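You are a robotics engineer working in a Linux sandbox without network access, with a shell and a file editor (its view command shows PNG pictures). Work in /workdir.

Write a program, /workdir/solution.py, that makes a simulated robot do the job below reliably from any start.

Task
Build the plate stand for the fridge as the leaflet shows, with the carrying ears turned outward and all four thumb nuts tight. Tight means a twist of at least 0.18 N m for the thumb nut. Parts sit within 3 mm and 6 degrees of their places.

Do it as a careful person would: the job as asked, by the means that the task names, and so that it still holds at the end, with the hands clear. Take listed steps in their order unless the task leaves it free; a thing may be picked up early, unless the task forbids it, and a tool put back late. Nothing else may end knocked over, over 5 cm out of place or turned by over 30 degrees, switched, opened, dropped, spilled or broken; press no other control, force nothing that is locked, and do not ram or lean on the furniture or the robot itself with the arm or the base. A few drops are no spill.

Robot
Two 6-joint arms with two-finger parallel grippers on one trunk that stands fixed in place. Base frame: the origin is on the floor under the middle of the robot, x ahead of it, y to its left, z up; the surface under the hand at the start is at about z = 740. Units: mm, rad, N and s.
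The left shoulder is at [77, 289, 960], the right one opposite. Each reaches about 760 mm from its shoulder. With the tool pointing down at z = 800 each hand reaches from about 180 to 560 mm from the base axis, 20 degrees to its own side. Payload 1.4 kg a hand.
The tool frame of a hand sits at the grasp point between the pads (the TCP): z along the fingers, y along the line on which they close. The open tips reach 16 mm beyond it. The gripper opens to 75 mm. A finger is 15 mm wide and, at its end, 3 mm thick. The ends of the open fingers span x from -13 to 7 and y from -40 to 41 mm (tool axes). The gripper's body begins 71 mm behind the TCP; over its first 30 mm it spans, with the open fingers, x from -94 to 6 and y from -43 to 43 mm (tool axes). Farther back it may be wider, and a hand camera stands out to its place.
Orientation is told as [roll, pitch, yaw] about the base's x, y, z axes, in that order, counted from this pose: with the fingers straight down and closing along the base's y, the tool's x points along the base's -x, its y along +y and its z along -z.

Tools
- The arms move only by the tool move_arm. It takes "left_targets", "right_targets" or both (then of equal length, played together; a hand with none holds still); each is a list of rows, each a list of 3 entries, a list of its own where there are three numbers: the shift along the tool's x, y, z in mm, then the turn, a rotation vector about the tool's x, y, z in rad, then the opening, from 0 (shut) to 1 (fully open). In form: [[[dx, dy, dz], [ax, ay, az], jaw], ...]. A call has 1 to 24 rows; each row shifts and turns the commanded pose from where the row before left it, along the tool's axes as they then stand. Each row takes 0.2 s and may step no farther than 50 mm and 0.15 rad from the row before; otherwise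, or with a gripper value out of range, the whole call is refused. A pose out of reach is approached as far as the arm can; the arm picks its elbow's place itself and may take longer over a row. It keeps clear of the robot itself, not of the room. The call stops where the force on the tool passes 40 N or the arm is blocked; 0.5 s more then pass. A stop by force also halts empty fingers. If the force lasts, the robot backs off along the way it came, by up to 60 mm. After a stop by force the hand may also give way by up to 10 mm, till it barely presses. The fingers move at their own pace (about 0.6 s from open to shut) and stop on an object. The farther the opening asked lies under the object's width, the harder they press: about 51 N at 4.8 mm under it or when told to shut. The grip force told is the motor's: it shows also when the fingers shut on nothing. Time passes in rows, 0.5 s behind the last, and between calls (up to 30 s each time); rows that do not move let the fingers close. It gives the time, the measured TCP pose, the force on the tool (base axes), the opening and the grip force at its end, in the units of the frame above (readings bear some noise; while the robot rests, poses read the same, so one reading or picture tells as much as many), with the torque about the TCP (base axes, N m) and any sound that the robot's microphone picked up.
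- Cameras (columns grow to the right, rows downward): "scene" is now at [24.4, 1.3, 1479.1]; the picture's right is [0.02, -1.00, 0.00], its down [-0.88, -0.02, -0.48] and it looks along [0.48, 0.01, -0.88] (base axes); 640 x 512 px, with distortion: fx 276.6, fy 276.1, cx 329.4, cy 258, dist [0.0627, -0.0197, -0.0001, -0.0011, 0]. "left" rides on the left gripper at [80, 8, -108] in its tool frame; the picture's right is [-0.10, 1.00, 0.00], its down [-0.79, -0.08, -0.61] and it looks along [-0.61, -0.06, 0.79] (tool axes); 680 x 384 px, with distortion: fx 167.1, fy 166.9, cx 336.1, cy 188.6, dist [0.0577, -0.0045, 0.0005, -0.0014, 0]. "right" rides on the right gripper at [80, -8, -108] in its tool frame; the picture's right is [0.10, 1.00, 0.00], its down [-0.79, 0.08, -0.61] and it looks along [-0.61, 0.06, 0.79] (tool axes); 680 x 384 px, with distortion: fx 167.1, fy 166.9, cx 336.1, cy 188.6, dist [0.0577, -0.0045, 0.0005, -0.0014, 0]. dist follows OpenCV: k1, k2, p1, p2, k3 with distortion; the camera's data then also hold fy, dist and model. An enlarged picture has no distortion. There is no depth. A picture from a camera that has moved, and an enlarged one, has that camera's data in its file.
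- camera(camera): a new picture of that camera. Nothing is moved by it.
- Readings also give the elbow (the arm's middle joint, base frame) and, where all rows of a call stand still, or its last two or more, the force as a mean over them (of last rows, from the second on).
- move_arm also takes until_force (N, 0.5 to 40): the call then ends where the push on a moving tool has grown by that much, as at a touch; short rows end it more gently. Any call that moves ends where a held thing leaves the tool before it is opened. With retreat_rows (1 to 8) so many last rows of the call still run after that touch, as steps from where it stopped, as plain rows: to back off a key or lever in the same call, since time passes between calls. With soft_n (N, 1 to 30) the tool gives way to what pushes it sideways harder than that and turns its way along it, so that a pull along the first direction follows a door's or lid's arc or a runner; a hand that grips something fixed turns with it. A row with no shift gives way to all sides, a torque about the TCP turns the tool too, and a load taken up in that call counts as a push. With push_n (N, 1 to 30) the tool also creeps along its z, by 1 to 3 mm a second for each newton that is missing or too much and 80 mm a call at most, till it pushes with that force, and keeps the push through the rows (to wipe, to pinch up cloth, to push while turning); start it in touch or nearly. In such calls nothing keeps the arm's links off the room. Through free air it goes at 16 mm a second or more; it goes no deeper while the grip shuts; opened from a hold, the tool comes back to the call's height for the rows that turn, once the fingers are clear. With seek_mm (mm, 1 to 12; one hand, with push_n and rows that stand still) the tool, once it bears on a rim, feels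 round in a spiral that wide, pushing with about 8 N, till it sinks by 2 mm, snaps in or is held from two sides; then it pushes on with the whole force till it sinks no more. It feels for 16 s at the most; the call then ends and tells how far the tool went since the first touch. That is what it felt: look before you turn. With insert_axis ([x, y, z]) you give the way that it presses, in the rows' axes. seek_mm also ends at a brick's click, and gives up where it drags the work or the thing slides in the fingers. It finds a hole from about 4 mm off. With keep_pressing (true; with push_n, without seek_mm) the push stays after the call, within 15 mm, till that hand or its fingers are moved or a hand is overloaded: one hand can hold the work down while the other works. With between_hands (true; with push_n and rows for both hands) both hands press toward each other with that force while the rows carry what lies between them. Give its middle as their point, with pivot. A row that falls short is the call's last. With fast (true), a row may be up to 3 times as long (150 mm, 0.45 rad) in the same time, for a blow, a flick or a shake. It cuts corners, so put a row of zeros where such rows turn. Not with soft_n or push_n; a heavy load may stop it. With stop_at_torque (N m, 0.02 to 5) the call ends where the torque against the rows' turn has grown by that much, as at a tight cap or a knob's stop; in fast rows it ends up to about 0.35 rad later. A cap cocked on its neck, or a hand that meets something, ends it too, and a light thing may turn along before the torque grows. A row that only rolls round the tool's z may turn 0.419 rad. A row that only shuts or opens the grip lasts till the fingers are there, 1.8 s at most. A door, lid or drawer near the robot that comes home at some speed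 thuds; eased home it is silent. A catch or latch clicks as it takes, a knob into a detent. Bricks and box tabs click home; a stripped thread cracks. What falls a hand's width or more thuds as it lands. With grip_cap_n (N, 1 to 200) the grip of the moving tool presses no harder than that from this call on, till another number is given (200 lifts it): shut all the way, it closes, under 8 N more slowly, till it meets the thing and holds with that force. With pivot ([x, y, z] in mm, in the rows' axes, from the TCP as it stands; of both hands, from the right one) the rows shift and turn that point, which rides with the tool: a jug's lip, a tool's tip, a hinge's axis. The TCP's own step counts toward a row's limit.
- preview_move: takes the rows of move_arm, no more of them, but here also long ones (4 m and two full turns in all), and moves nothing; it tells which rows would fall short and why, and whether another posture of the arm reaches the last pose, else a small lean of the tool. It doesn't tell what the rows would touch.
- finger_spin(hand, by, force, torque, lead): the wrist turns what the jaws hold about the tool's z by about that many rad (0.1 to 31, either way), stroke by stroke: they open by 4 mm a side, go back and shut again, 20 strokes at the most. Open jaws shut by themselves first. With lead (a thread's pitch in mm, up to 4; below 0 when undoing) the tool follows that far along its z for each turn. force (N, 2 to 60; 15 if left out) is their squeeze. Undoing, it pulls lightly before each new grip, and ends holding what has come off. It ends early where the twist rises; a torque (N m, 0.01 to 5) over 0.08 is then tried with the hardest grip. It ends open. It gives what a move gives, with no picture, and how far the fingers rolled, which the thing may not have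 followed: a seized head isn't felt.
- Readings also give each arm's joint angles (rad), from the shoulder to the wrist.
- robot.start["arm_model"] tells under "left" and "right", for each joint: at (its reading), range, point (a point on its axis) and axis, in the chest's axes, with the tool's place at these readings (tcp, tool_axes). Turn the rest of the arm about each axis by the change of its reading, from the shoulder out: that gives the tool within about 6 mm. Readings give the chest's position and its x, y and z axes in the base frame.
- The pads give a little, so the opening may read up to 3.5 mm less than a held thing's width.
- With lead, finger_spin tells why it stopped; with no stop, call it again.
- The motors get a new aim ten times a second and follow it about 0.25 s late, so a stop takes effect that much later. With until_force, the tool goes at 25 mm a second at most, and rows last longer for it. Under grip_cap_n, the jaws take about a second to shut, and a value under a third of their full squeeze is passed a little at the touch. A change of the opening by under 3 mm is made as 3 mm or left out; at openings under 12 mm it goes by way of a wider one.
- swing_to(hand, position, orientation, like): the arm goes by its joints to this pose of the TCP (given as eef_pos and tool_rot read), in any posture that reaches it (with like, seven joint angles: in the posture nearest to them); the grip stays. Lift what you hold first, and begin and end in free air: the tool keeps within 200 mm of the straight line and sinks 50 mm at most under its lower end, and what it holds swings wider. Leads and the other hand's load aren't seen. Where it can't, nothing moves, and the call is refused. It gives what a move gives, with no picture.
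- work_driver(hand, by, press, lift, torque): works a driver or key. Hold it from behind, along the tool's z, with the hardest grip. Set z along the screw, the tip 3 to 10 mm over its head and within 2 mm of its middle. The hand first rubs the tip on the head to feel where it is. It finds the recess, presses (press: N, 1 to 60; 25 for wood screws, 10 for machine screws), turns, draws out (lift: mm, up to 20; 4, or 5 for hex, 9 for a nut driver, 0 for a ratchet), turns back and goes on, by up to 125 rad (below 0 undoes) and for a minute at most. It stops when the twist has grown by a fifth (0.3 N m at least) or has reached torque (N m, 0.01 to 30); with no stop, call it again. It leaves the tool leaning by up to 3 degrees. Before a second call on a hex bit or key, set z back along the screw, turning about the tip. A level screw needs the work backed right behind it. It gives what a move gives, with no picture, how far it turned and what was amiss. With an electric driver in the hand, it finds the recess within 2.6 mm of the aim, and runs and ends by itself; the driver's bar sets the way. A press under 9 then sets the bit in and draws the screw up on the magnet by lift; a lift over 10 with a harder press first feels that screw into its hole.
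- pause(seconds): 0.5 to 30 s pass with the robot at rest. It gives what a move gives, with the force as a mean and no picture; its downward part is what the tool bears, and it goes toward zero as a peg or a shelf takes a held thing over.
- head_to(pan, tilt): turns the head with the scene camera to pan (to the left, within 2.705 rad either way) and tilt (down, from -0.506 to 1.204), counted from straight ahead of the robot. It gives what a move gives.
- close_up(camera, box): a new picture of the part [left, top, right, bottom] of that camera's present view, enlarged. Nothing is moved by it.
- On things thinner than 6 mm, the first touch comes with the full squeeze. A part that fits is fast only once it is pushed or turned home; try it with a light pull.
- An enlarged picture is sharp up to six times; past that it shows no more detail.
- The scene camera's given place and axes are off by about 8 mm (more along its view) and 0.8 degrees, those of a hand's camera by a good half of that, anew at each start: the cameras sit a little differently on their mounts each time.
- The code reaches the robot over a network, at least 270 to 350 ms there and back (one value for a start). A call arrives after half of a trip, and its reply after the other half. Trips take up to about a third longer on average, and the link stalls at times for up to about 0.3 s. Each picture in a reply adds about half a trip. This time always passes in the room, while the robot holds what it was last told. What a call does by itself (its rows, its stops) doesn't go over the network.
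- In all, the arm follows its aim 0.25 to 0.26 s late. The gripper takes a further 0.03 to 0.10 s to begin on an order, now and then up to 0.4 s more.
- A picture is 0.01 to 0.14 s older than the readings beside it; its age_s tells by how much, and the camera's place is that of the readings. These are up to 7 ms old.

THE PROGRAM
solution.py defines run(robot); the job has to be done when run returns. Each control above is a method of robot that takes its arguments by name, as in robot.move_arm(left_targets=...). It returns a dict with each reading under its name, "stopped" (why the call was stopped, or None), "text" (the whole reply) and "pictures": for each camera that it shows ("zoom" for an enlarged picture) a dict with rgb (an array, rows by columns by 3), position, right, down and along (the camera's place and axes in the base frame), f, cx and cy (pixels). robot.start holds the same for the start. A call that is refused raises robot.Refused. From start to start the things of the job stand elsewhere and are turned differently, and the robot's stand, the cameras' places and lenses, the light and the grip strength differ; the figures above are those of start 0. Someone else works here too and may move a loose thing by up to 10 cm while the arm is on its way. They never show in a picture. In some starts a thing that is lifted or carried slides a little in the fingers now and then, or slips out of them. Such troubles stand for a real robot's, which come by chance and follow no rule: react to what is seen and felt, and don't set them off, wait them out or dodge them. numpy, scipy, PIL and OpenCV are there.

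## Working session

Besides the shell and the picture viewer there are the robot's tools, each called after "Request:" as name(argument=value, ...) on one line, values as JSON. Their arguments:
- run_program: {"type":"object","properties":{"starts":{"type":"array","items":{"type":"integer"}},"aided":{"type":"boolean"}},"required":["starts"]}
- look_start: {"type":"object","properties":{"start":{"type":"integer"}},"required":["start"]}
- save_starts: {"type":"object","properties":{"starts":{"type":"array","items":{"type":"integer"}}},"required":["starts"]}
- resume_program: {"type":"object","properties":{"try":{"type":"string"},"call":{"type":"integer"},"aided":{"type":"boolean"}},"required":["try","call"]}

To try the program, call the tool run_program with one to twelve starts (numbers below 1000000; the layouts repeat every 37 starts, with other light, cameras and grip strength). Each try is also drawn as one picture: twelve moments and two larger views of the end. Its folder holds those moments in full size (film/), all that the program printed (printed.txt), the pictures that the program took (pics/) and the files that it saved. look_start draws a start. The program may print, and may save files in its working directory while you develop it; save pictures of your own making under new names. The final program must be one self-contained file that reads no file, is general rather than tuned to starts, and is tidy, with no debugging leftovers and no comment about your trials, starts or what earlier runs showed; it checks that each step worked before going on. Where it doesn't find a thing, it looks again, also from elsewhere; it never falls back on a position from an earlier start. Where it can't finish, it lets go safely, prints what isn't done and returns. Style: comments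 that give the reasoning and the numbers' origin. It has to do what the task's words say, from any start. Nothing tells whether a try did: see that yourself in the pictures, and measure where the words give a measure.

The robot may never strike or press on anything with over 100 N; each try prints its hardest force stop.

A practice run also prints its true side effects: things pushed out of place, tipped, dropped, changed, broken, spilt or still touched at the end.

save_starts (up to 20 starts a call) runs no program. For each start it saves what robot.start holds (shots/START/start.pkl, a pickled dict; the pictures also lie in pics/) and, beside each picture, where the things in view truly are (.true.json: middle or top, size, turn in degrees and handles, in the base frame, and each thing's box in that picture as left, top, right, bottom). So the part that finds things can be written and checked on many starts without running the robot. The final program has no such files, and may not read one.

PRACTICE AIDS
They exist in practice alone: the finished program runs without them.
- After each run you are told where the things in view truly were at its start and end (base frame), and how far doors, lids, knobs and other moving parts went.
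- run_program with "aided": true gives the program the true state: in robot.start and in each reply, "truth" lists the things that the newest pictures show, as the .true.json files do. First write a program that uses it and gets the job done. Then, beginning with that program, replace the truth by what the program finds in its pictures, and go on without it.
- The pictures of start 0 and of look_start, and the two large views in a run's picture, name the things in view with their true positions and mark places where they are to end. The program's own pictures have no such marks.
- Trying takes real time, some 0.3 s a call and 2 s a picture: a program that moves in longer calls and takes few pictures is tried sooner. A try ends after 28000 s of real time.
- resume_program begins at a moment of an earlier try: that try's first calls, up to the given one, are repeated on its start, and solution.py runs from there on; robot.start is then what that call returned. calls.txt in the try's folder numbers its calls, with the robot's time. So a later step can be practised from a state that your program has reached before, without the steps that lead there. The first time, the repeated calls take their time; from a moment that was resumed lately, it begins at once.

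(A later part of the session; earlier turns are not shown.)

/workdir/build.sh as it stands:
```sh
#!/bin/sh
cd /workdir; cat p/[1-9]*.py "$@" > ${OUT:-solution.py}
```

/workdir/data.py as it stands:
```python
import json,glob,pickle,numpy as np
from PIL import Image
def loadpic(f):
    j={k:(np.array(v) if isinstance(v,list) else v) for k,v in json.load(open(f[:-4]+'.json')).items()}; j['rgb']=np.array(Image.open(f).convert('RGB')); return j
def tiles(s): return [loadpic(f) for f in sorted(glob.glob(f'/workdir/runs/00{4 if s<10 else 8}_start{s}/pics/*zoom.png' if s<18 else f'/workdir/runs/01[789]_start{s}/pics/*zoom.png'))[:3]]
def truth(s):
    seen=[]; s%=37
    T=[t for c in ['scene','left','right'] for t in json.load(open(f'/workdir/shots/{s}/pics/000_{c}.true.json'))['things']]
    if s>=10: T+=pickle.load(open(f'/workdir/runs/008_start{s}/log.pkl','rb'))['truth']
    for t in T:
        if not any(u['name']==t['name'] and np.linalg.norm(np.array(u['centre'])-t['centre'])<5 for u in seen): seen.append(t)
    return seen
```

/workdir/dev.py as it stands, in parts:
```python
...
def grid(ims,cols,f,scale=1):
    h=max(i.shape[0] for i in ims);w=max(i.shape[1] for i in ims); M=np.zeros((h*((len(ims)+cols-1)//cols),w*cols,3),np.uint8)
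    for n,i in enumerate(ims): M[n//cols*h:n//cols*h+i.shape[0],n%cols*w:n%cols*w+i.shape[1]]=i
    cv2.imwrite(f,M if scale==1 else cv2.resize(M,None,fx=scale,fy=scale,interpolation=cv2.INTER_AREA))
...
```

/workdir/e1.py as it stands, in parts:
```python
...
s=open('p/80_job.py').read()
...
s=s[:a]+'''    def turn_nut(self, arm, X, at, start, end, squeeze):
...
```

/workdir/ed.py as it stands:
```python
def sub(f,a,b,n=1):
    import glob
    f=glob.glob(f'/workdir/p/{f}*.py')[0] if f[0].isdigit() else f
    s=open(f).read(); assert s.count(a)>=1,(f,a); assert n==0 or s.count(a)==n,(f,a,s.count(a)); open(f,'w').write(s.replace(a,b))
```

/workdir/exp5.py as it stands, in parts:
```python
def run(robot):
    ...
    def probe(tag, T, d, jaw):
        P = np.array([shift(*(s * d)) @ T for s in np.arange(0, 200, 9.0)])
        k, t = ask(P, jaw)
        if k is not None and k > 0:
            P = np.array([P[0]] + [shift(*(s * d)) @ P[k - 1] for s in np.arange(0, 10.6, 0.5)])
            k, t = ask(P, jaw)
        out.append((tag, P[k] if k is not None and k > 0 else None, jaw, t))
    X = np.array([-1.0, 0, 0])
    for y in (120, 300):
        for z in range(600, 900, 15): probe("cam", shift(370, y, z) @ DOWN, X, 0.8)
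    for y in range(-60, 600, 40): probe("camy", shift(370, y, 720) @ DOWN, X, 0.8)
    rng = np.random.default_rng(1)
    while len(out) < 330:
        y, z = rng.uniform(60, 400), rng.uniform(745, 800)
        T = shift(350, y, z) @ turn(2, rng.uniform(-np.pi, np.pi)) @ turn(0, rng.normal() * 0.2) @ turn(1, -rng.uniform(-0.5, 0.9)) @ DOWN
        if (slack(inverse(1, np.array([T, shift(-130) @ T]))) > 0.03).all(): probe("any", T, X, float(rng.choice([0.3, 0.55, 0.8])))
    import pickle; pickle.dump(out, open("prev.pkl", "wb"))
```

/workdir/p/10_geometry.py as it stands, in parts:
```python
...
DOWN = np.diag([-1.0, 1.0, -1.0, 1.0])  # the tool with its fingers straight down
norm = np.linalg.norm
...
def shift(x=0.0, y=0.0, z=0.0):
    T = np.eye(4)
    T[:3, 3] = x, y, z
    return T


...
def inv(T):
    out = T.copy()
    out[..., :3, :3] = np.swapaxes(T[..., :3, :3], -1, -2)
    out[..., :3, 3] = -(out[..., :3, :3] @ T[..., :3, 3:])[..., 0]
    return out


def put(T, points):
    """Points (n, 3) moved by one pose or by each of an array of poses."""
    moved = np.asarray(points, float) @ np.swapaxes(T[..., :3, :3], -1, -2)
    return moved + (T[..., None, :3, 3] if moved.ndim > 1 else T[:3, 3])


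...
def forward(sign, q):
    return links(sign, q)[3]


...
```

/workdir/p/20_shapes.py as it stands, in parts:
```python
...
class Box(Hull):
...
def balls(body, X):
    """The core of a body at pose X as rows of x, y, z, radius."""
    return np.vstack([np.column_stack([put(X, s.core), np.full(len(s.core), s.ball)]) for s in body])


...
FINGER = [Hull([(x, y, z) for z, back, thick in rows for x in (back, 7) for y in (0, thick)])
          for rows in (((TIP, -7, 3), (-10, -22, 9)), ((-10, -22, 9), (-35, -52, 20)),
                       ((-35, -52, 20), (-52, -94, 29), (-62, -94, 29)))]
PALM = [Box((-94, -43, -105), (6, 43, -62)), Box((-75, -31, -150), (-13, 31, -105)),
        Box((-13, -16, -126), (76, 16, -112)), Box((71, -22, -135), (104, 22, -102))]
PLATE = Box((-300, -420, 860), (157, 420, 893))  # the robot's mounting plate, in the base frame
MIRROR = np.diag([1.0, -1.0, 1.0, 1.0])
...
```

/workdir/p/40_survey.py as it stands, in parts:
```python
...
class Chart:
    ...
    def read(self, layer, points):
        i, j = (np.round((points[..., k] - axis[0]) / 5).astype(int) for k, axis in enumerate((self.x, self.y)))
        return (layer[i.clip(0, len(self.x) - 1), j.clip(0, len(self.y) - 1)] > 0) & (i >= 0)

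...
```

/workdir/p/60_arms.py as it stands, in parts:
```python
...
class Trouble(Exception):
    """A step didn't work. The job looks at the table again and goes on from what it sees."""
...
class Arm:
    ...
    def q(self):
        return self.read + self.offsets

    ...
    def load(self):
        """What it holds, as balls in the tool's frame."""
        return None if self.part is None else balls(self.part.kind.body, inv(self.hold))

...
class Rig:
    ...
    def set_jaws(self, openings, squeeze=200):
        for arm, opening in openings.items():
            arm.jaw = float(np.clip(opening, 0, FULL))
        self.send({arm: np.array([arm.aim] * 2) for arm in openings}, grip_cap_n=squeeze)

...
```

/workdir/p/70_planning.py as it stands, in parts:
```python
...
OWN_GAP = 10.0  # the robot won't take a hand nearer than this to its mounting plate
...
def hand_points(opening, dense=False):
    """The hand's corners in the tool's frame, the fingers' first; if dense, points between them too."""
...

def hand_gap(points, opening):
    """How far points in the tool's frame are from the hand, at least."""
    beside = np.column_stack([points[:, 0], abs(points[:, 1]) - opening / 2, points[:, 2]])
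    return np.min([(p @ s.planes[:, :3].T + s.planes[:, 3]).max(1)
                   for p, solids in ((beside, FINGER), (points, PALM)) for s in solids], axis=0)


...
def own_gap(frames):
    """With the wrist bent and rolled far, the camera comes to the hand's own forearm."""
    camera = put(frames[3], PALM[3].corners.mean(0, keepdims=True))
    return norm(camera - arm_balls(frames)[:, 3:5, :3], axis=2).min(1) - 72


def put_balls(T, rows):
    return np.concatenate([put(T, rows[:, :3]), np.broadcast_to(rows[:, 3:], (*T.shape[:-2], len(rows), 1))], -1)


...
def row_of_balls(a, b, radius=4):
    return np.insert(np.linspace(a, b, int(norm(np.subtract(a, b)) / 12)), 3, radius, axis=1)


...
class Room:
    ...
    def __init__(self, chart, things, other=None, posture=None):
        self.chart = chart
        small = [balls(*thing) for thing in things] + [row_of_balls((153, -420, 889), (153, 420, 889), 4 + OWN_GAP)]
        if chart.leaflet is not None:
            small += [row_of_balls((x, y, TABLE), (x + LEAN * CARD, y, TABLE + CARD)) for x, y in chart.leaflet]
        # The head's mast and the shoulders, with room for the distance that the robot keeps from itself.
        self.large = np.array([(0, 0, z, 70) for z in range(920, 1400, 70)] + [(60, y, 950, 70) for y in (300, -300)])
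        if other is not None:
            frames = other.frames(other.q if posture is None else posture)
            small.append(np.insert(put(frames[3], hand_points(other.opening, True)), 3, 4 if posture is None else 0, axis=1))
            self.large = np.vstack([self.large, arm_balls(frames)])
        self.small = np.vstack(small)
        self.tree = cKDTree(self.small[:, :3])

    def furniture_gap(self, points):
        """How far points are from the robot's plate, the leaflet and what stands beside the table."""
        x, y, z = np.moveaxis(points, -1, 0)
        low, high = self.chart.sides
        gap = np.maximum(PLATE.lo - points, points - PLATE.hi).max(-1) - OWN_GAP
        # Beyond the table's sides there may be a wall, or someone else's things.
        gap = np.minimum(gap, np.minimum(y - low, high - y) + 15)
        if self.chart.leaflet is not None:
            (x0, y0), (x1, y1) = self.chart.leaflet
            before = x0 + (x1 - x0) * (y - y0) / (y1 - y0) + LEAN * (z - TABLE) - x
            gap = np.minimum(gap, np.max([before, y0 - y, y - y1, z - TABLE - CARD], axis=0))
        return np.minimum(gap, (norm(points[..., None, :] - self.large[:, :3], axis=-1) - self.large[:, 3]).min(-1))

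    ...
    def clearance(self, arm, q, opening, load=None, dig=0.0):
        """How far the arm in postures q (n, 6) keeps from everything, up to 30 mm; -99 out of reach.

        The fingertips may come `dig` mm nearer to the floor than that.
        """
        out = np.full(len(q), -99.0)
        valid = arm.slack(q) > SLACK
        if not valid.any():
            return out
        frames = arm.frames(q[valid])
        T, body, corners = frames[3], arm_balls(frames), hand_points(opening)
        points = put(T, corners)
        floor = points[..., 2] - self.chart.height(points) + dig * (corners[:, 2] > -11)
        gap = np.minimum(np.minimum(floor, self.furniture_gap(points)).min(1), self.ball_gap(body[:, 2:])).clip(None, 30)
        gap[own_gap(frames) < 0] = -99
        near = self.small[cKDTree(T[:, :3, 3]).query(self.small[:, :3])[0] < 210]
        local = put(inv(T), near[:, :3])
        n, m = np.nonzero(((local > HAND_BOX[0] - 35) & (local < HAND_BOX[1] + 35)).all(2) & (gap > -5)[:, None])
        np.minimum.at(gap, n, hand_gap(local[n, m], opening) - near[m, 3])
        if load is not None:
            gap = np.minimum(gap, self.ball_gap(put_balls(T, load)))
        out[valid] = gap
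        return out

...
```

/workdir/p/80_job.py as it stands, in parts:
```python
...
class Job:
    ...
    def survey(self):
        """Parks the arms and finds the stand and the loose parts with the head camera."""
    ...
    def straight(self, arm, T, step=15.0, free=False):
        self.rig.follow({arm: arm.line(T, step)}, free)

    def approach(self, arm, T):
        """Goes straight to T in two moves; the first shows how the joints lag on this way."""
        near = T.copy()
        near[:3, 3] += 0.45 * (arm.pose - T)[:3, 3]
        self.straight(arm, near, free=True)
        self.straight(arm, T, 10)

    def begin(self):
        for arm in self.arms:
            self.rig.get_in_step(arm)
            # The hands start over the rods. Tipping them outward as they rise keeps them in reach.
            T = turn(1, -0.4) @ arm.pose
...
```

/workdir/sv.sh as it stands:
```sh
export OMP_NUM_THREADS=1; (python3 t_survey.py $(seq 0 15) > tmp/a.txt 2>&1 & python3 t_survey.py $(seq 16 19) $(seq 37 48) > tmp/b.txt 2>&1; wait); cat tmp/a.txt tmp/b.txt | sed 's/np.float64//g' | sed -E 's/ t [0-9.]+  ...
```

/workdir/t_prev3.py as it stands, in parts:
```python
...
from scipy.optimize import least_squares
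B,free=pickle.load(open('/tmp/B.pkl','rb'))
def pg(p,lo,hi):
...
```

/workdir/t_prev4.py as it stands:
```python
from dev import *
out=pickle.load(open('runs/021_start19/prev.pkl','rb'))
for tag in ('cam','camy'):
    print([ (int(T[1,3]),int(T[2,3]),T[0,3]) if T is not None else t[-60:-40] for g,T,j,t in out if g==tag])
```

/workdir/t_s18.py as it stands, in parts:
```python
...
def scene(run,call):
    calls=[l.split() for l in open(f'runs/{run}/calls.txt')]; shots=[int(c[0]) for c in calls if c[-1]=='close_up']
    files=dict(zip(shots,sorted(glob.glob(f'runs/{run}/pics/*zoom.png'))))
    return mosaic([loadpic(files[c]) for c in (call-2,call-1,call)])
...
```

```bash
cd /workdir; cat > t_prev5.py <<'EOF'
from dev import *
from scipy.optimize import least_squares
out=[o for o in pickle.load(open('runs/021_start19/prev.pkl','rb')) if o[1] is not None and o[1][2,3]<790]
out=[o for o in out if not (o[0]=='cam' and o[1][2,3]>760)]
B=np.array([o[1] for o in out]); op=np.array([o[2] for o in out])*75; print(len(B))
def pg(p,lo,hi):
    d=np.maximum(lo-p,p-hi); return norm(np.maximum(d,0),axis=-1)+np.minimum(d.max(-1),0)
def edges(C,n=9): return np.vstack([np.linspace(a,b,n) for a,b in itertools.combinations(C,2)])
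def fing(s,o): return np.vstack([edges(put(Y,s.corners),5) for Y in (shift(y=o/2),MIRROR@shift(y=o/2))])
W=[np.array([put(T,fing(s,o)) for T,o in zip(B,op)]) for s in FINGER]+[put(B,edges(s.corners)) for s in PALM]
names=['f0','f1','f2','body','motor','stalk','cam']
def gaps(x): return np.array([pg(w,np.array([-300,-1000,x[1]]),np.array([x[0],1000,x[2]])).min(1) for w in W]).T
for x in ([157,800,850],[165,800,850],[160,795,855]):
    g=gaps(x); k=g.argmin(1); print(x)
    for i,n in enumerate(names):
        if (k==i).any(): print('  ',n,(k==i).sum(),np.percentile(g[k==i,i],[0,5,25,50,75,95,100]))
# sphere fit, fingers move with the opening
rng=np.random.default_rng(0)
def model(x,KF,KP):
    S=x[:-2].reshape(-1,4); lo=np.array([-300,-1000,x[-2]]); hi=np.array([157,1000,x[-1]])
    F=S[:KF,:3][None]+op[:,None,None]/2*np.array([0,1,0]); P=np.broadcast_to(S[KF:,:3],(len(B),KP,3))
    pts=np.concatenate([F,F*[1,-1,1],P],1); r=np.r_[S[:KF,3],S[:KF,3],S[KF:,3]]
    w=np.einsum('nij,nkj->nki',B[:,:3,:3],pts)+B[:,None,:3,3]
    return (pg(w,lo,hi)-r).min(1)
best=None
for t in range(40):
    S=np.array([(0,25,-55,8),(-88,25,-55,8),(-40,15,-30,8),(-44,0,-90,45),(-44,25,-70,20),(-44,-25,-70,20),(90,20,-110,10),(90,-5,-110,10),(90,20,-130,10),(90,-5,-130,10),(-44,0,-170,40)],float)+rng.normal(size=(11,4))*[6,6,6,2]
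    r=least_squares(model,np.r_[S.ravel(),800,850],args=(3,8),loss='soft_l1',f_scale=1,max_nfev=40)
    if best is None or r.cost<best.cost: best=r
print(best.cost,np.percentile(best.fun,[0,5,25,50,75,95,100])); print(best.x[:-2].reshape(-1,4),best.x[-2:])
EOF
OMP_NUM_THREADS=1 python3 t_prev5.py
```

```text
244
[157, 800, 850]
   f0 4 [ 7.34  7.5   8.15 10.34 13.96 18.02 19.03]
   f1 14 [ 4.83  5.18  5.86  6.09  7.   19.44 22.36]
   f2 82 [ 4.03  4.71  7.04 11.81 16.1  21.37 25.3 ]
   body 33 [-12.2  -10.03  12.38  18.91  23.17  24.13  24.83]
   motor 2 [-5.8  -5.65 -5.07 -4.33 -3.59 -3.   -2.86]
   stalk 2 [-10.83 -10.22  -7.78  -4.73  -1.69   0.75   1.36]
   cam 107 [-24.9  -14.87  -5.4    0.     2.    12.2   17.13]
[165, 800, 850]
   f0 3 [ 0.82  1.22  2.8   4.79  8.05 10.65 11.31]
   f1 11 [-1.87 -1.79 -1.24 -0.75  0.14  8.48  9.88]
   f2 87 [-3.97 -3.27 -1.01  3.87  8.21 14.17 17.3 ]
   body 39 [-19.66 -13.97   3.94   9.59  14.77  16.12  16.83]
   motor 2 [-11.33 -11.18 -10.56  -9.78  -9.    -8.38  -8.22]
   stalk 2 [-15.58 -14.97 -12.52  -9.46  -6.4   -3.95  -3.34]
   cam 100 [-24.94 -22.2  -12.82  -6.25  -5.53   3.98   8.82]
[160, 795, 855]
   f0 8 [ 0.29  0.65  3.1   6.67 12.43 17.65 19.31]
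   f1 13 [ 0.97  1.03  1.89  2.65  3.93 11.54 14.87]
   f2 74 [ 1.03  1.59  3.79  7.82 12.77 17.22 22.3 ]
   body 33 [-15.2  -13.83   9.38  15.9   19.66  21.03  21.83]
   motor 2 [-9.13 -9.05 -8.71 -8.28 -7.86 -7.52 -7.44]
   stalk 2 [-13.83 -13.32 -11.27  -8.7   -6.14  -4.08  -3.57]
   cam 112 [-29.88 -18.52  -8.56  -3.79  -1.     9.68  17.87]
391.4531121586085 [-23.14  -6.21  -0.64   0.03   0.67   6.76  15.77]
[[   0.93   21.85  -34.56   13.55]
 [ -93.38   41.09  -60.52    4.82]
 [ -57.88   29.58  -36.08   11.16]
 [   1.58  -56.48  -57.45   11.77]
 [ -19.63   53.61  -40.52   19.14]
 [ -47.76  -17.79  -69.14   22.38]
 [  95.43   20.59 -123.41    6.37]
 [ 107.27   -1.88 -123.14   -1.29]
 [  87.64   20.11 -128.94    3.71]
 [  83.63   -5.7  -159.49  -11.87]
 [ -54.42    9.97 -187.47   39.  ]] [789.82 866.92]
```

```bash
cd /workdir; cat > t_prev6.py <<'EOF'
from dev import *
out=[o for o in pickle.load(open('runs/021_start19/prev.pkl','rb')) if o[1] is not None]
B=np.array([o[1] for o in out]+[shift(3)@T for T in pickle.load(open('/tmp/B.pkl','rb'))[0]])
ax=[np.arange(-130,130,3.),np.arange(-110,110,3.),np.arange(-230,40,3.)]
g=np.stack(np.meshgrid(*ax,indexing='ij'),-1); ims=[]
for zl,zh in ((800,850),(790,840),(810,860)):
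    cnt=np.zeros(g.shape[:3],int)
    for T in B:
        x=g@T[0,:3]+T[0,3]; z=g@T[2,:3]+T[2,3]; cnt+=(x<157)&(z>zl)&(z<zh)
    keep=cnt==0
    for zz in (-20,-40,-55,-70,-85,-100,-115,-130):
        k=abs(ax[2]-zz).argmin(); im=np.uint8(255-np.clip(cnt[:,:,k],0,4)*50).T; im=cv2.cvtColor(cv2.resize(im,None,fx=2,fy=2,interpolation=0),cv2.COLOR_GRAY2BGR)
        inside=np.uint8(hand_gap(g[:,:,k].reshape(-1,3),75).reshape(g.shape[:2])<0).T
        cs,_=cv2.findContours(cv2.resize(inside,None,fx=2,fy=2,interpolation=0),cv2.RETR_LIST,cv2.CHAIN_APPROX_NONE); cv2.drawContours(im,cs,-1,(0,0,255),1)
        cv2.putText(im,f'{zl} z{zz}',(2,12),0,.45,(0,255,255)); ims.append(im)
grid(ims,8,'/tmp/m.png')
EOF
OMP_NUM_THREADS=1 python3 t_prev6.py
```

```text
(no output)
```

View /tmp/m.png

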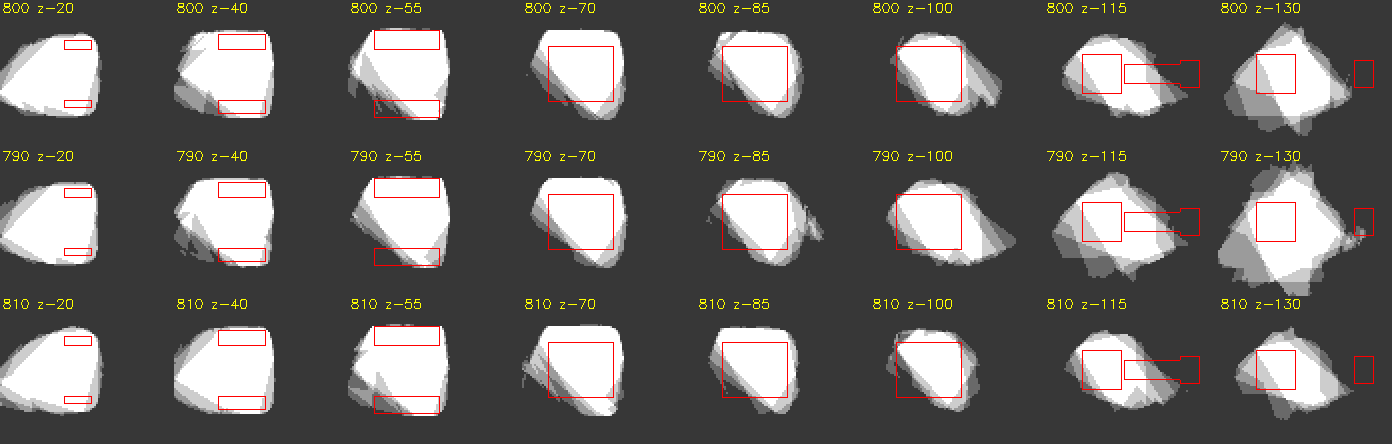

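```bash
cd /workdir; cat > t_prev5.py <<'EOF'
from dev import *
from scipy.optimize import least_squares
out=[o for o in pickle.load(open('runs/021_start19/prev.pkl','rb')) if o[1] is not None and o[1][1,3]<320]
out=[o for o in out if not (o[0]=='cam' and o[1][2,3]>760)]
B=np.array([o[1] for o in out]); op=np.array([o[2] for o in out])*75; print(len(B))
def pg(p,lo,hi):
    d=np.maximum(lo-p,p-hi); return norm(np.maximum(d,0),axis=-1)+np.minimum(d.max(-1),0)
def edges(C,n=9): return np.vstack([np.linspace(a,b,n) for a,b in itertools.combinations(C,2)])
def fing(s,o): return np.vstack([edges(put(Y,s.corners),7) for Y in (shift(y=o/2),MIRROR@shift(y=o/2))])
W=[np.array([put(T,fing(s,75)) for T,o in zip(B,op)]) for s in FINGER]+[put(B,edges(s.corners)) for s in PALM]
names=['f0','f1','f2','body','motor','stalk','cam']
def gaps(x): return np.array([pg(w,np.array([-300,-1000,x[1]]),np.array([x[0],1000,x[2]])).min(1) for w in W]).T
for x in ([157,800,850],[160,800,850],[160,800,855],[160,800,860]):
    g=gaps(x); k=g.argmin(1); print(x)
    for i,n in enumerate(names):
        if (k==i).any(): print('  ',n,(k==i).sum(),np.percentile(g[k==i,i],[0,5,25,50,75,95,100]), [round(np.median(g[(k==i)&(op==o),i]),1) for o in np.unique(op) if ((k==i)&(op==o)).any()] if n=='f2' else '')
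EOF
OMP_NUM_THREADS=1 python3 t_prev5.py | sed 's/np.float64//g'; grep -n "PLATE\|OWN_GAP" p/*.py
```

```text
239
[157, 800, 850]
   f0 4 [2.93 2.97 3.13 3.63 4.06 4.07 4.07] 
   f1 10 [1.28 1.95 2.95 3.57 3.94 4.98 5.7 ] 
   f2 132 [-1.22 -1.01 -0.22  0.37  1.79  5.45 19.61] [(0.4), (0.6), (0.1)]
   body 3 [-10.5  -10.42 -10.11  -9.72  -0.66   6.59   8.4 ] 
   motor 2 [-5.8  -5.65 -5.07 -4.33 -3.59 -3.   -2.86] 
   stalk 1 [1.36 1.36 1.36 1.36 1.36 1.36 1.36] 
   cam 87 [-17.16 -14.23  -6.71  -2.41   2.     2.86   8.49] 
[160, 800, 850]
   f0 4 [-0.07 -0.03  0.13  0.63  1.13  1.28  1.31] 
   f1 10 [-1.72 -1.59 -0.24  0.78  1.13  2.33  2.97] 
   f2 132 [-4.22 -4.01 -3.19 -2.62 -0.29  2.92 16.61] [(-2.5), (-2.4), (-2.9)]
   body 3 [-12.72 -12.67 -12.47 -12.21  -3.41   3.64   5.4 ] 
   motor 2 [-8.8  -8.63 -7.93 -7.07 -6.2  -5.5  -5.33] 
   stalk 1 [1.36 1.36 1.36 1.36 1.36 1.36 1.36] 
   cam 87 [-20.16 -16.85  -9.4   -4.39  -1.     2.86   8.49] 
[160, 800, 855]
   f0 4 [-0.07 -0.03  0.13  0.63  1.13  1.28  1.31] 
   f1 9 [-1.72 -1.13 -0.23  0.97  1.15  2.4   2.97] 
   f2 131 [-4.22 -4.04 -3.24 -2.64 -1.22  1.46 16.61] [(-2.6), (-2.4), (-2.9)]
   body 3 [-12.72 -12.67 -12.47 -12.21  -3.41   3.64   5.4 ] 
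   motor 2 [-9.13 -9.05 -8.71 -8.28 -7.86 -7.52 -7.44] 
   stalk 1 [1.36 1.36 1.36 1.36 1.36 1.36 1.36] 
   cam 89 [-21.01 -17.1   -9.75  -6.42  -1.     1.57   5.  ] 
[160, 800, 860]
   f0 4 [-0.07 -0.03  0.13  0.63  1.13  1.28  1.31] 
   f1 9 [-1.72 -1.13 -0.23  0.97  1.15  2.4   2.97] 
   f2 127 [-4.22 -4.06 -3.34 -2.8  -1.95  1.53 16.61] [(-2.7), (-2.5), (-2.9)]
   body 4 [-12.72 -12.65 -12.34  -6.78   0.34   4.39   5.4 ] 
   motor 2 [-11.27 -11.08 -10.31  -9.35  -8.39  -7.63  -7.44] 
   stalk 1 [1.36 1.36 1.36 1.36 1.36 1.36 1.36] 
   cam 92 [-21.01 -17.25 -10.06  -7.47  -1.5   -1.     5.  ] 
p/20_shapes.py:141:PLATE = Box((-300, -420, 860), (157, 420, 893))  # the robot's mounting plate, in the base frame
p/60_arms.py:218:        return View(picture, self.cal.camera("scene"), self.whites["scene"], [([PLATE], np.eye(4)), *hands])
p/70_planning.py:7:OWN_GAP = 10.0  # the robot won't take a hand nearer than this to its mounting plate
p/70_planning.py:124:        small = [balls(*thing) for thing in things] + [row_of_balls((153, -420, 889), (153, 420, 889), 4 + OWN_GAP)]
p/70_planning.py:140:        gap = np.maximum(PLATE.lo - points, points - PLATE.hi).max(-1) - OWN_GAP
```

```bash
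cd /workdir; python3 - <<'EOF'
s=open('exp5.py').read()
a=s.index('    for y in (120, 300):'); b=s.index('    rng = ')
s=s[:a]+'''    for y in range(400, 470, 6): probe("camy", shift(370, y, 720) @ DOWN, X, 0.8)
    rig.set_jaws({arm: 25})
'''+s[b:]
s=s.replace('< 330','< 60').replace('rng.uniform(60, 400)','rng.uniform(60, 300)')
open('exp5.py','w').write(s)
EOF
./build.sh exp5.py
```

```text
(no output)
```

Request:
run_program(starts=[19], aided=true)

```text
start 19: the program ran to its end; ended at 58 s after 123 calls; force stops 0; side effects: none; picture: runs/022_start19/film.png
truly, at the start (base frame, mm): plate stand base middle [324.0, 112.0, 836.0], turned 3.0 degrees; plate ring middle [255.0, -200.0, 755.0], turned -90.0 degrees; plate bar middle [320.0, 445.0, 762.0], turned -93.0 degrees; plate bar middle [374.0, 442.0, 762.0], turned -93.0 degrees; plate bar middle [480.0, 506.0, 761.0], turned 79.0 degrees; plate bar middle [555.0, 463.0, 746.0], turned 88.0 degrees; carrying ear middle [238.0, 522.0, 764.0], turned -93.0 degrees; carrying ear middle [210.0, 304.0, 754.0], turned 2.0 degrees; short sleeve middle [453.0, -84.0, 777.0], turned 85.0 degrees; long sleeve middle [485.0, -99.0, 787.0], turned -90.0 degrees; short sleeve middle [426.0, 3.0, 769.0], turned -62.0 degrees; long sleeve middle [485.0, -153.0, 787.0], turned -90.0 degrees; short sleeve middle [563.0, -219.0, 769.0], turned -104.0 degrees; long sleeve middle [485.0, -207.0, 787.0], turned -90.0 degrees; short sleeve middle [425.0, -261.0, 777.0], turned -90.0 degrees; long sleeve middle [485.0, -261.0, 787.0], turned -90.0 degrees
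truly, at the end (base frame, mm): plate stand base middle [324.0, 112.0, 836.0], turned 3.0 degrees; plate ring middle [255.0, -200.0, 755.0], turned -90.0 degrees; plate bar middle [320.0, 445.0, 762.0], turned -93.0 degrees; plate bar middle [374.0, 442.0, 762.0], turned -93.0 degrees; plate bar middle [480.0, 506.0, 761.0], turned 79.0 degrees; plate bar middle [555.0, 463.0, 746.0], turned 88.0 degrees; carrying ear middle [238.0, 522.0, 764.0], turned -93.0 degrees; carrying ear middle [210.0, 304.0, 754.0], turned 2.0 degrees; short sleeve middle [453.0, -84.0, 777.0], turned 85.0 degrees; long sleeve middle [485.0, -99.0, 787.0], turned -90.0 degrees; short sleeve middle [426.0, 3.0, 769.0], turned -62.0 degrees; long sleeve middle [485.0, -153.0, 787.0], turned -90.0 degrees; short sleeve middle [563.0, -219.0, 769.0], turned -104.0 degrees; long sleeve middle [485.0, -207.0, 787.0], turned -90.0 degrees; short sleeve middle [425.0, -261.0, 777.0], turned -90.0 degrees; long sleeve middle [485.0, -261.0, 787.0], turned -90.0 degrees
```

```bash
cd /workdir; sed -i 's/021_start19/022_start19/' t_prev4.py t_prev5.py; python3 t_prev4.py | sed 's/np.float64//g'; sed -i 's/for x in (\[157.*/for x in ([157,800,850],):/' t_prev5.py; python3 t_prev5.py| sed 's/np.float64//g'; sed 's/fing(s,75)/fing(s,25)/' t_prev5.py | python3 - | sed 's/np.float64//g'
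cat > t_pl2.py <<'EOF'
from dev import *
for f in sorted(glob.glob('shots/*/start.pkl'))[:20]:
    s=pickle.load(open(f,'rb')); p=s['pictures']['scene']; im=p['rgb'].astype(float)
    out=[]
    for col in (300,360):
        c=im[:,col-8:col+8].mean((1,2)); k=380+np.diff(c[330:]).argmin()-50 if 0 else 330+np.diff(c[330:]).argmin()+.5
        u=np.array([(col-p['cx'])/p['f'],(k-p['cy'])/p['f']]); u=u/(1+p['dist'][0]*u@u)
        ray=u[0]*np.array(p['right'])+u[1]*np.array(p['down'])+p['along']; e=np.array(p['position']); out.append((e+ray*(850-e[2])/ray[2])[0])
    print(np.array(out),end=' ')
EOF
python3 t_pl2.py
```

```text
[]
[(400, 720, (263.0)), (406, 720, (263.0)), (412, 720, (263.0)), (418, 720, (263.0)), (424, 720, (263.0)), (430, 720, (263.0)), (436, 720, (247.0)), '', '', '', '', '']
47
[157, 800, 850]
   f0 2 [-2.12 -2.09 -1.95 -1.78 -1.61 -1.48 -1.44] 
   f1 5 [-14.36 -14.35 -14.31 -11.63 -11.1   -1.91   0.39] 
   f2 29 [-23.96 -22.16 -18.96 -16.66 -13.5   -3.15   0.15] [(-15.5), (-17.2), (-14.2)]
   cam 11 [-10.17  -9.42  -6.14  -5.11  -3.92  -0.42   0.29] 
47
[157, 800, 850]
   f0 3 [3.38 3.42 3.56 3.74 4.05 4.29 4.36] 
   f1 1 [3.98 3.98 3.98 3.98 3.98 3.98 3.98] 
   f2 16 [-1.36 -1.04 -0.02  0.31  2.5   4.66  5.32] [(1.8), (0.0), (2.4)]
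   body 15 [-2.5  -2.5  -1.54 -0.89  0.42  3.31  3.34] 
   cam 12 [-10.17  -9.34  -5.96  -4.66  -3.16  -0.49   0.29] 
[167.36 167.78] [212.43 215.68] [164.41 162.98] [-99.84 169.59] [-59.97 170.52] [169.6  211.01] [163.33 164.32] [-97.67 144.56] [162.43 162.02] [171.   167.63] [148.26 150.23] [-92.5  -88.32] [169.05 167.59] [157.83 156.51] [297.94 171.32] [166.56 166.52] [163.15 159.64] [ -40.33 -117.71] [163.53 164.58] [-67.17 -66.57] 
```

```bash
cd /workdir; rm -rf p_bak4; cp -r p p_bak4; cat ed.py; python3 - <<'EOF'
exec(open('ed.py').read())
sub('20','''PLATE = Box((-300, -420, 860), (157, 420, 893))  # the robot's mounting plate, in the base frame''',
 '''PLATE = Box((-300, -420, 800), (158, 420, 852))  # the robot's mounting plate in the base frame, as preview_move tells it''')
sub('70','''OWN_GAP = 10.0  # the robot won't take a hand nearer than this to its mounting plate
''','''OWN_GAP = 5.0  # kept from the mounting plate on top of all else, as the robot changes any row that would touch it
''')
sub('70','''def put_balls(T, rows):''','''def plate_gap(arm, q, opening):
    """How far the hand keeps from the mounting plate by the joints' readings, which the robot itself goes by."""
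    T = forward(arm.sign, q - arm.offsets)
    gap, near = np.full(len(T), 99.0), (T[:, 0, 3] < 350) & (T[:, 2, 3] < 1000)
    corners = put(T[near], hand_points(opening))
    edges = T[near, None, :3, 3] * (0, 1, 0) + [(PLATE.hi[0], y, z) for y in range(-144, 145, 12) for z in (PLATE.lo[2], PLATE.hi[2])]
    edges = put(inv(T[near]), edges.clip(PLATE.lo, PLATE.hi))
    gap[near] = np.minimum(box_gap(PLATE, corners).min(1), hand_gap(edges.reshape(-1, 3), opening).reshape(edges.shape[:2]).min(1))
    return gap - OWN_GAP


def put_balls(T, rows):''')
sub('70','''def hand_gap(points, opening):''','''def box_gap(box, points):
    return np.maximum(box.lo - points, points - box.hi).max(-1)


def hand_gap(points, opening):''')
sub('70','''[balls(*thing) for thing in things] + [row_of_balls((153, -420, 889), (153, 420, 889), 4 + OWN_GAP)]''',
 '''[balls(*thing) for thing in things] + [row_of_balls((153, -420, 0), (153, 420, 0))]''')
EOF
sed -n '/^class Room/,/def route/p' p/70_planning.py | grep -n "small" 
```

```text
def sub(f,a,b,n=1):
    import glob
    f=glob.glob(f'/workdir/p/{f}*.py')[0] if f[0].isdigit() else f
    s=open(f).read(); assert s.count(a)>=1,(f,a); assert n==0 or s.count(a)==n,(f,a,s.count(a)); open(f,'w').write(s.replace(a,b))
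6:        small = [balls(*thing) for thing in things] + [row_of_balls((153, -420, 0), (153, 420, 0))]
8:            small += [row_of_balls((x, y, TABLE), (x + LEAN * CARD, y, TABLE + CARD)) for x, y in chart.leaflet]
13:            small.append(np.insert(put(frames[3], hand_points(other.opening, True)), 3, 4 if posture is None else 0, axis=1))
15:        self.small = np.vstack(small)
16:        self.tree = cKDTree(self.small[:, :3])
35:        gap = np.minimum((distance - self.small[nearest, 3]).min(-1), self.furniture_gap(centres))
55:        near = self.small[cKDTree(T[:, :3, 3]).query(self.small[:, :3])[0] < 210]
```

```bash
cd /workdir; python3 - <<'EOF'
exec(open('ed.py').read())
sub('70','''[balls(*thing) for thing in things] + [row_of_balls((153, -420, 0), (153, 420, 0))]''',
 '''[np.zeros((3, 4))] + [balls(*thing) for thing in things]  # the tree below needs three balls at least''')
sub('70','''        self.large = np.array([(0, 0, z, 70) for z in range(920, 1400, 70)] + [(60, y, 950, 70) for y in (300, -300)])''',
'''        self.large = np.array([(0, 0, z, 70) for z in range(850, 1400, 70)]
                              + [(60, y, z, r) for y in (300, -300) for z, r in ((880, 50), (950, 70))])''')
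sub('70','''        """How far points are from the robot's plate, the leaflet and what stands beside the table."""''','''        """How far points are from the large balls, the leaflet and what stands beside the table."""''')
sub('70','''        gap = np.maximum(PLATE.lo - points, points - PLATE.hi).max(-1) - OWN_GAP
        # Beyond the table's sides there may be a wall, or someone else's things.
        gap = np.minimum(gap, np.minimum(y - low, high - y) + 15)
''','''        # Beyond the table's sides there may be a wall, or someone else's things.
        gap = np.minimum(y - low, high - y) + 15
''')
sub('70','''        gap = np.minimum((distance - self.small[nearest, 3]).min(-1), self.furniture_gap(centres))
''','''        gap = np.min([(distance - self.small[nearest, 3]).min(-1), self.furniture_gap(centres), box_gap(PLATE, centres) - OWN_GAP], axis=0)
''')
sub('70','''        gap[own_gap(frames) < 0] = -99
''','''        gap = np.where(own_gap(frames) < 0, -99, np.minimum(gap, plate_gap(arm, q[valid], opening)))
''')
sub('80','''        self.straight(arm, T, 10)

    def begin''','''        self.straight(arm, T, 10)
        if norm((arm.pose - T)[:3, 3]) > 9:
            arm.in_step = False
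            raise Trouble(f"the {arm.side} hand doesn't get to its grip")

    def begin''')
EOF
cat t_e2.py; cat t_far2.py; cat t_flow.py
```

```text
exec(open('dev.py').read())
f=sorted(glob.glob('runs/017_start19/st/*.pkl'),key=lambda f:int(f.split('/')[-1][:-4])); print([x.split('/')[-1] for x in f[10:20]])
j=loadjob([x for x in f if int(x.split('/')[-1][:-4])>=421][0]); p=[p for p in j.parts if p.kind is EAR][0]; print(p.centre,np.degrees(tilt_of(p.X)),np.degrees(yaw_of(p.X)))
for arm in j.arms:
    c=takes(j.room(without=p),arm,p,EAR.grips).cost; print(arm.side,[(k,round(x,1)) for k,x in enumerate(c) if np.isfinite(x)])
places=j.open_places(*STEPS[5]); t=time.time(); o=Onward(j.room(without=p),j.arms,EAR,j.cal.stand(),places)
for arm in j.arms: print('fit',arm.side,[(k,round(x,1)) for k,x in enumerate(o.cost[arm]) if np.isfinite(x)])
o.allow_stops([]); print(time.time()-t,len(o.stops))
# coverage near the plate
room=Room(j.chart,[])
for x in (190,210,230,250):
    out=''
    for y in (150,250,350,450):
        for yaw in around(12):
            q=Part(EAR,EAR.resting(turn(2,yaw),np.array([x,y]),752)); c=np.min([takes(room,a,q,EAR.grips).cost for a in j.arms],0)
            out+='o' if np.isfinite(c[:58]).any() else 'L' if np.isfinite(c[58:88]).any() else 'e' if np.isfinite(c).any() else '-'
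        out+=' '
    print(x,out)
src=open('/workdir/t_flow.py').read().split("for n in map")[0]
exec(src)
j=IdealJob(13); arm=j.arms[0]; j.chart.mats[:]=0; j.chart.leaflet=None; room=Room(j.chart,[])
for r in range(540,700,20):
    print(r,[float(np.round(takes(room,arm,Part(BAR,BAR.resting(turn(2,np.radians(a)),np.array([60+r,300]),740)),BAR.grips).cost.min(),0)) for a in (90,80,70,60,45,30,0)])
for roll in (0,0.4,0.8,1.2,1.57):
  out=[]
  for pitch in (20,30,40,50,60):
    rs=np.arange(500,800,5.); R=turn(1,-np.radians(pitch))@turn(2,roll)@DOWN; low=put(R,hand_points(0)[:16*4])
    tips=put(R,[(x,y,TIP) for x in (-7,7) for y in (-3,3)])
    T=np.array([shift(60+r,300,742-tips[:,2].min())@shift(*-tips[tips[:,2].argmin(),:2])@R for r in rs]); g=room.clearance(arm,arm.solve(T),0,dig=9)
    out.append((pitch,int(rs[g>3].max(initial=0))))
  print(roll,out)
# the planner alone, with an ideal robot and ideal eyes
exec(open('/workdir/t_plan.py').read().split("if __name__")[0])
class IdealRig(Rig):
    def __init__(s):
        st=pickle.load(open('shots/0/start.pkl','rb')); s.state=dict(st); s.lenses=st['pictures']; s.rows=0
        s.cal=Calibration({side: inv(read_pose(st, side)) @ frame_of(st['pictures'][side]) for side in SIDES}, None)
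        s.arms=[Arm(s,side) for side in SIDES]
    def setq(s,arm,q):
        T=forward(arm.sign,q); s.state[arm.side+'_eef_pos']=T[:3,3]; s.state[arm.side+'_tool_rot']=Rotation.from_matrix((T@DOWN)[:3,:3]).as_euler('xyz'); s.state[arm.side+'_joint angles']=np.insert(q,2,0); arm.aim=q
    def follow(s,paths,free=0,**k):
        for arm,p in paths.items():
            assert np.isfinite(p).all(); s.setq(arm,p[-1]); s.rows+=len(p)+5
    def get_in_step(s,arm): pass
    def look(s,*a): pass
    def set_jaws(s,o,*a):
        for arm,v in o.items(): arm.jaw=v; s.state[arm.side+'_opening']=max(v,8)
    def call(s,*a,**k): return {'text':'twist'}
def find_in_air(view,kind,X,others):
    f=Fit(X); f.good=1; return f
class IdealJob(Job):
    def __init__(s,n):
        s.rig=IdealRig(); s.cal,s.arms=s.rig.cal,s.rig.arms; B,s.parts,s.chart=load(n); s.cal.move_stand(B); s.seated=[]; s.ghosts=[]; s.started=None; s.failed=[]; s.surveyed=True; s.searched=[]; s.txt=''
    def survey(s):
        s.surveyed=True
        for a in s.arms: s.park(a)
    def see_stand(s,arm,view=None,also=()): return s.cal.stand()
    def is_seated(s,arm,kind,Y): return True
    def look_closer(s,t): s.txt+=' look'
    def hunt(s): return False
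    def tighten(s,arm,X,at,start): s.txt+="[%.1f]"%start; return 1,at
    def see_nut(s,arm,X): return s.cal.stand()@shift(*s.started[:3,3])@inv(shift(*put(inv(s.cal.stand()),X[:3,3])))@inv(s.cal.stand())@X
    def hand_over(s,*a): s.txt+=' HO'; super().hand_over(*a); arm=s.rig.other(a[0]); s.txt+='(%d,%d,%d)'%tuple(arm.pose[:3,3])
    def see_part(s,*a): pass
    def see_hold(s,*a): pass
    def check_hold(s,*a): pass
    def calibrate(s,arm): s.txt+=' vp%d'%len(viewpoints(s.room(),arm,put(s.cal.stand(),(0,0,80)),340)[0])
    def pick(s,arm,part,onward):
        X=part.X; super().pick(arm,part,onward); s.txt+=' %s%s%d'%(part.kind.name[:2],arm.side[0].upper(),np.degrees(tilt_of(arm.hold@DOWN)))+('l' if angle_between(arm.grip.pose,arm.grip.held)>.01 else '')+('x%d'%put(arm.hold,(0,0,9))[0] if part.kind is BAR else '')
    def put_down(s,*a): super().put_down(*a); s.txt+='>(%d,%d,%d)'%tuple(s.parts[-1].X[:3,3])
    def seat(s,arm,plan): super().seat(arm,plan); s.txt+='v%d'%plan['drop'] if plan['drop'] else ''
for n in map(int,sys.argv[1:]):
    j=IdealJob(n); t0=time.time(); j.begin()
    for a in j.arms: j.calibrate(a)
    for kind,places in STEPS:
        places=list(places)
        for _ in range(12):
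            places=j.open_places(kind,places)
            if not places: break
            try: j.advance(kind,places)
            except Trouble as t:
                j.txt+=f' !!{t} {[(p.centre.round(),int(np.degrees(tilt_of(p.X)))) for p in j.parts if p.kind is kind]}'.replace('array',''); j.seated+=[(kind,Y) for Y in places]; j.parts=[p for p in j.parts if p.kind is not kind or kind is BAR]
                for a in j.arms: a.part=None; a.jaw=30; j.rig.setq(a,a.solve(park_pose(a)))
                break
    print(n,'t%d rows%d'%(time.time()-t0,j.rig.rows),j.txt,flush=True)
```

```bash
cd /workdir; tail -qn1 runs/017_start*/log.txt; for d in runs/017_start12; do ls -l --time-style=full-iso $d/st | awk '{print $9,$7}' | sort -n | awk 'NR%3==0{printf "%s %s; ",$1,substr($2,1,8)}'; grep STATE $d/log.txt | awk 'NR%3==0{printf "%s %s %s; ",$1,$2,$6}'; done; nproc; export OMP_NUM_THREADS=1; python3 t_e2.py | sed 's/np.float64//g'
```

```text
[768 t2098] END cpu 699 303 pics
[317 t1278] END cpu 632 125 pics
[528 t1434] END cpu 458 209 pics
[513 t1670] END cpu 746 209 pics
90.pkl 14:55:09; 158.pkl 15:01:12; 235.pkl 15:07:05; 299.pkl 15:12:35; 389.pkl 15:21:23; 520.pkl 15:49:28; 650.pkl 16:13:48; 658.pkl 16:15:24; 666.pkl 16:15:53; 673.pkl 16:16:16; 681.pkl 16:16:46; [113 t315] 100; [190 t493] 145; [257 t658] 174; [324 t796] 258; [412 t1049] 342; [576 t1499] 429; [654 t1726] 519; [661 t1774] 521; [668 t1790] 522; [675 t1805] 524; [686 t1836] 526; 2
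['281.pkl', '302.pkl', '325.pkl', '352.pkl', '374.pkl', '396.pkl', '417.pkl', '421.pkl', '423.pkl', '426.pkl']
[219.05 304.89 757.54] 3.0033407026209766 -177.36043931573923
left [(96, (6.2)), (97, (3.1)), (99, (3.5))]
right []
fit left [(35, (0.0)), (36, (0.0)), (37, (0.0)), (40, (0.0)), (41, (0.1)), (42, (0.0)), (45, (0.1)), (46, (0.1)), (47, (0.1)), (56, (0.0)), (57, (0.0)), (64, (0.1)), (65, (0.1)), (66, (0.1)), (67, (1.1)), (68, (1.1)), (69, (1.1)), (70, (2.4)), (71, (2.4)), (72, (2.4))]
fit right [(0, (0.0)), (1, (0.0)), (2, (0.0)), (5, (0.4)), (6, (0.4)), (7, (0.4)), (31, (0.7)), (35, (0.1)), (36, (0.1)), (37, (0.1)), (40, (0.0)), (41, (0.1)), (42, (0.0)), (45, (0.1)), (46, (0.1)), (47, (0.1)), (50, (0.5)), (51, (0.5)), (56, (0.0)), (57, (0.0)), (79, (0.4)), (80, (0.4)), (81, (0.4)), (82, (0.0)), (83, (0.0)), (84, (0.0)), (85, (0.0)), (86, (0.0)), (87, (0.0))]
6.400096654891968 10
190 ooeLeoooLLLo ooeLeoooLLLo ooeLeoooLLLo oooooooooooo 
210 oooooooooLoo oooooooooLoo oooooooooLoo oooooooooooo 
230 oooooooooooo oooooooooooo oooooooooooo oooooooooooo 
250 oooooooooooo oooooooooooo oooooooooooo oooooooooooo 
```

```bash
cd /workdir; ls runs/019_start13/ov | tr '\n' ' '; python3 - <<'EOF'
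import cv2,glob
f=sorted(glob.glob('/workdir/runs/019_start13/ov/*survey.jpg'))[1]; im=cv2.imread(f); print(im.shape); cv2.imwrite('/tmp/m.png',im[:, :im.shape[1]*6//10])
EOF
python3 - <<'EOF'
import glob,json,numpy as np
for d in sorted(glob.glob('/workdir/shots/*'),key=lambda d:int(d.split('/')[-1])):
    n=int(d.split('/')[-1])
    if n>36: continue
    f=glob.glob(d+'/pics/*scene.true.json')
    if not f: continue
    t=json.load(open(f[0])); t=t if isinstance(t,list) else t.get('things',t)
    out=[]
    for x in t:
        c=np.array(x.get('centre',x.get('middle',[0,0,0])))
        r=min(np.hypot(c[0]-60,c[1]-s) for s in (300,-300))
        if r>570 and 'bar' in x['name'] or r>600 and ('ear' in x['name'] or 'sleeve' in x['name'] or 'ring' in x['name']): out.append((x['name'][:9],int(c[0]),int(c[1]),int(r),int(x['yaw'])))
    if out: print(n,out)
EOF
```

```text
0008_survey.jpg 0010_stand.jpg 0012_stand.jpg 0014_stand.jpg 0017_stand.jpg 0020_stand.jpg 0022_stand.jpg 0024_stand.jpg 0027_stand.jpg 0031_survey.jpg 0034_survey.jpg 0037_survey.jpg 0040_survey.jpg 0043_survey.jpg 0046_survey.jpg 0049_survey.jpg (512, 1469, 3)
0 [('plate bar', 635, 358, 577, 70)]
1 [('short sle', 679, -357, 621, 36), ('short sle', 669, -271, 609, -123)]
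2 [('short sle', 647, -157, 604, -152), ('short sle', 715, -127, 677, 153)]
4 [('plate bar', 645, 274, 585, -117)]
6 [('short sle', 613, -60, 602, -101)]
7 [('short sle', 705, -420, 656, -72)]
9 [('short sle', 662, -344, 603, 149)]
10 [('short sle', 665, -281, 605, 180), ('short sle', 672, -411, 621, -51)]
12 [('short sle', 664, -264, 605, 123)]
13 [('plate bar', 707, 449, 663, 120), ('short sle', 656, -100, 628, -170), ('short sle', 636, -46, 629, 96)]
14 [('short sle', 654, -386, 600, 16)]
15 [('short sle', 672, -170, 625, -128)]
```

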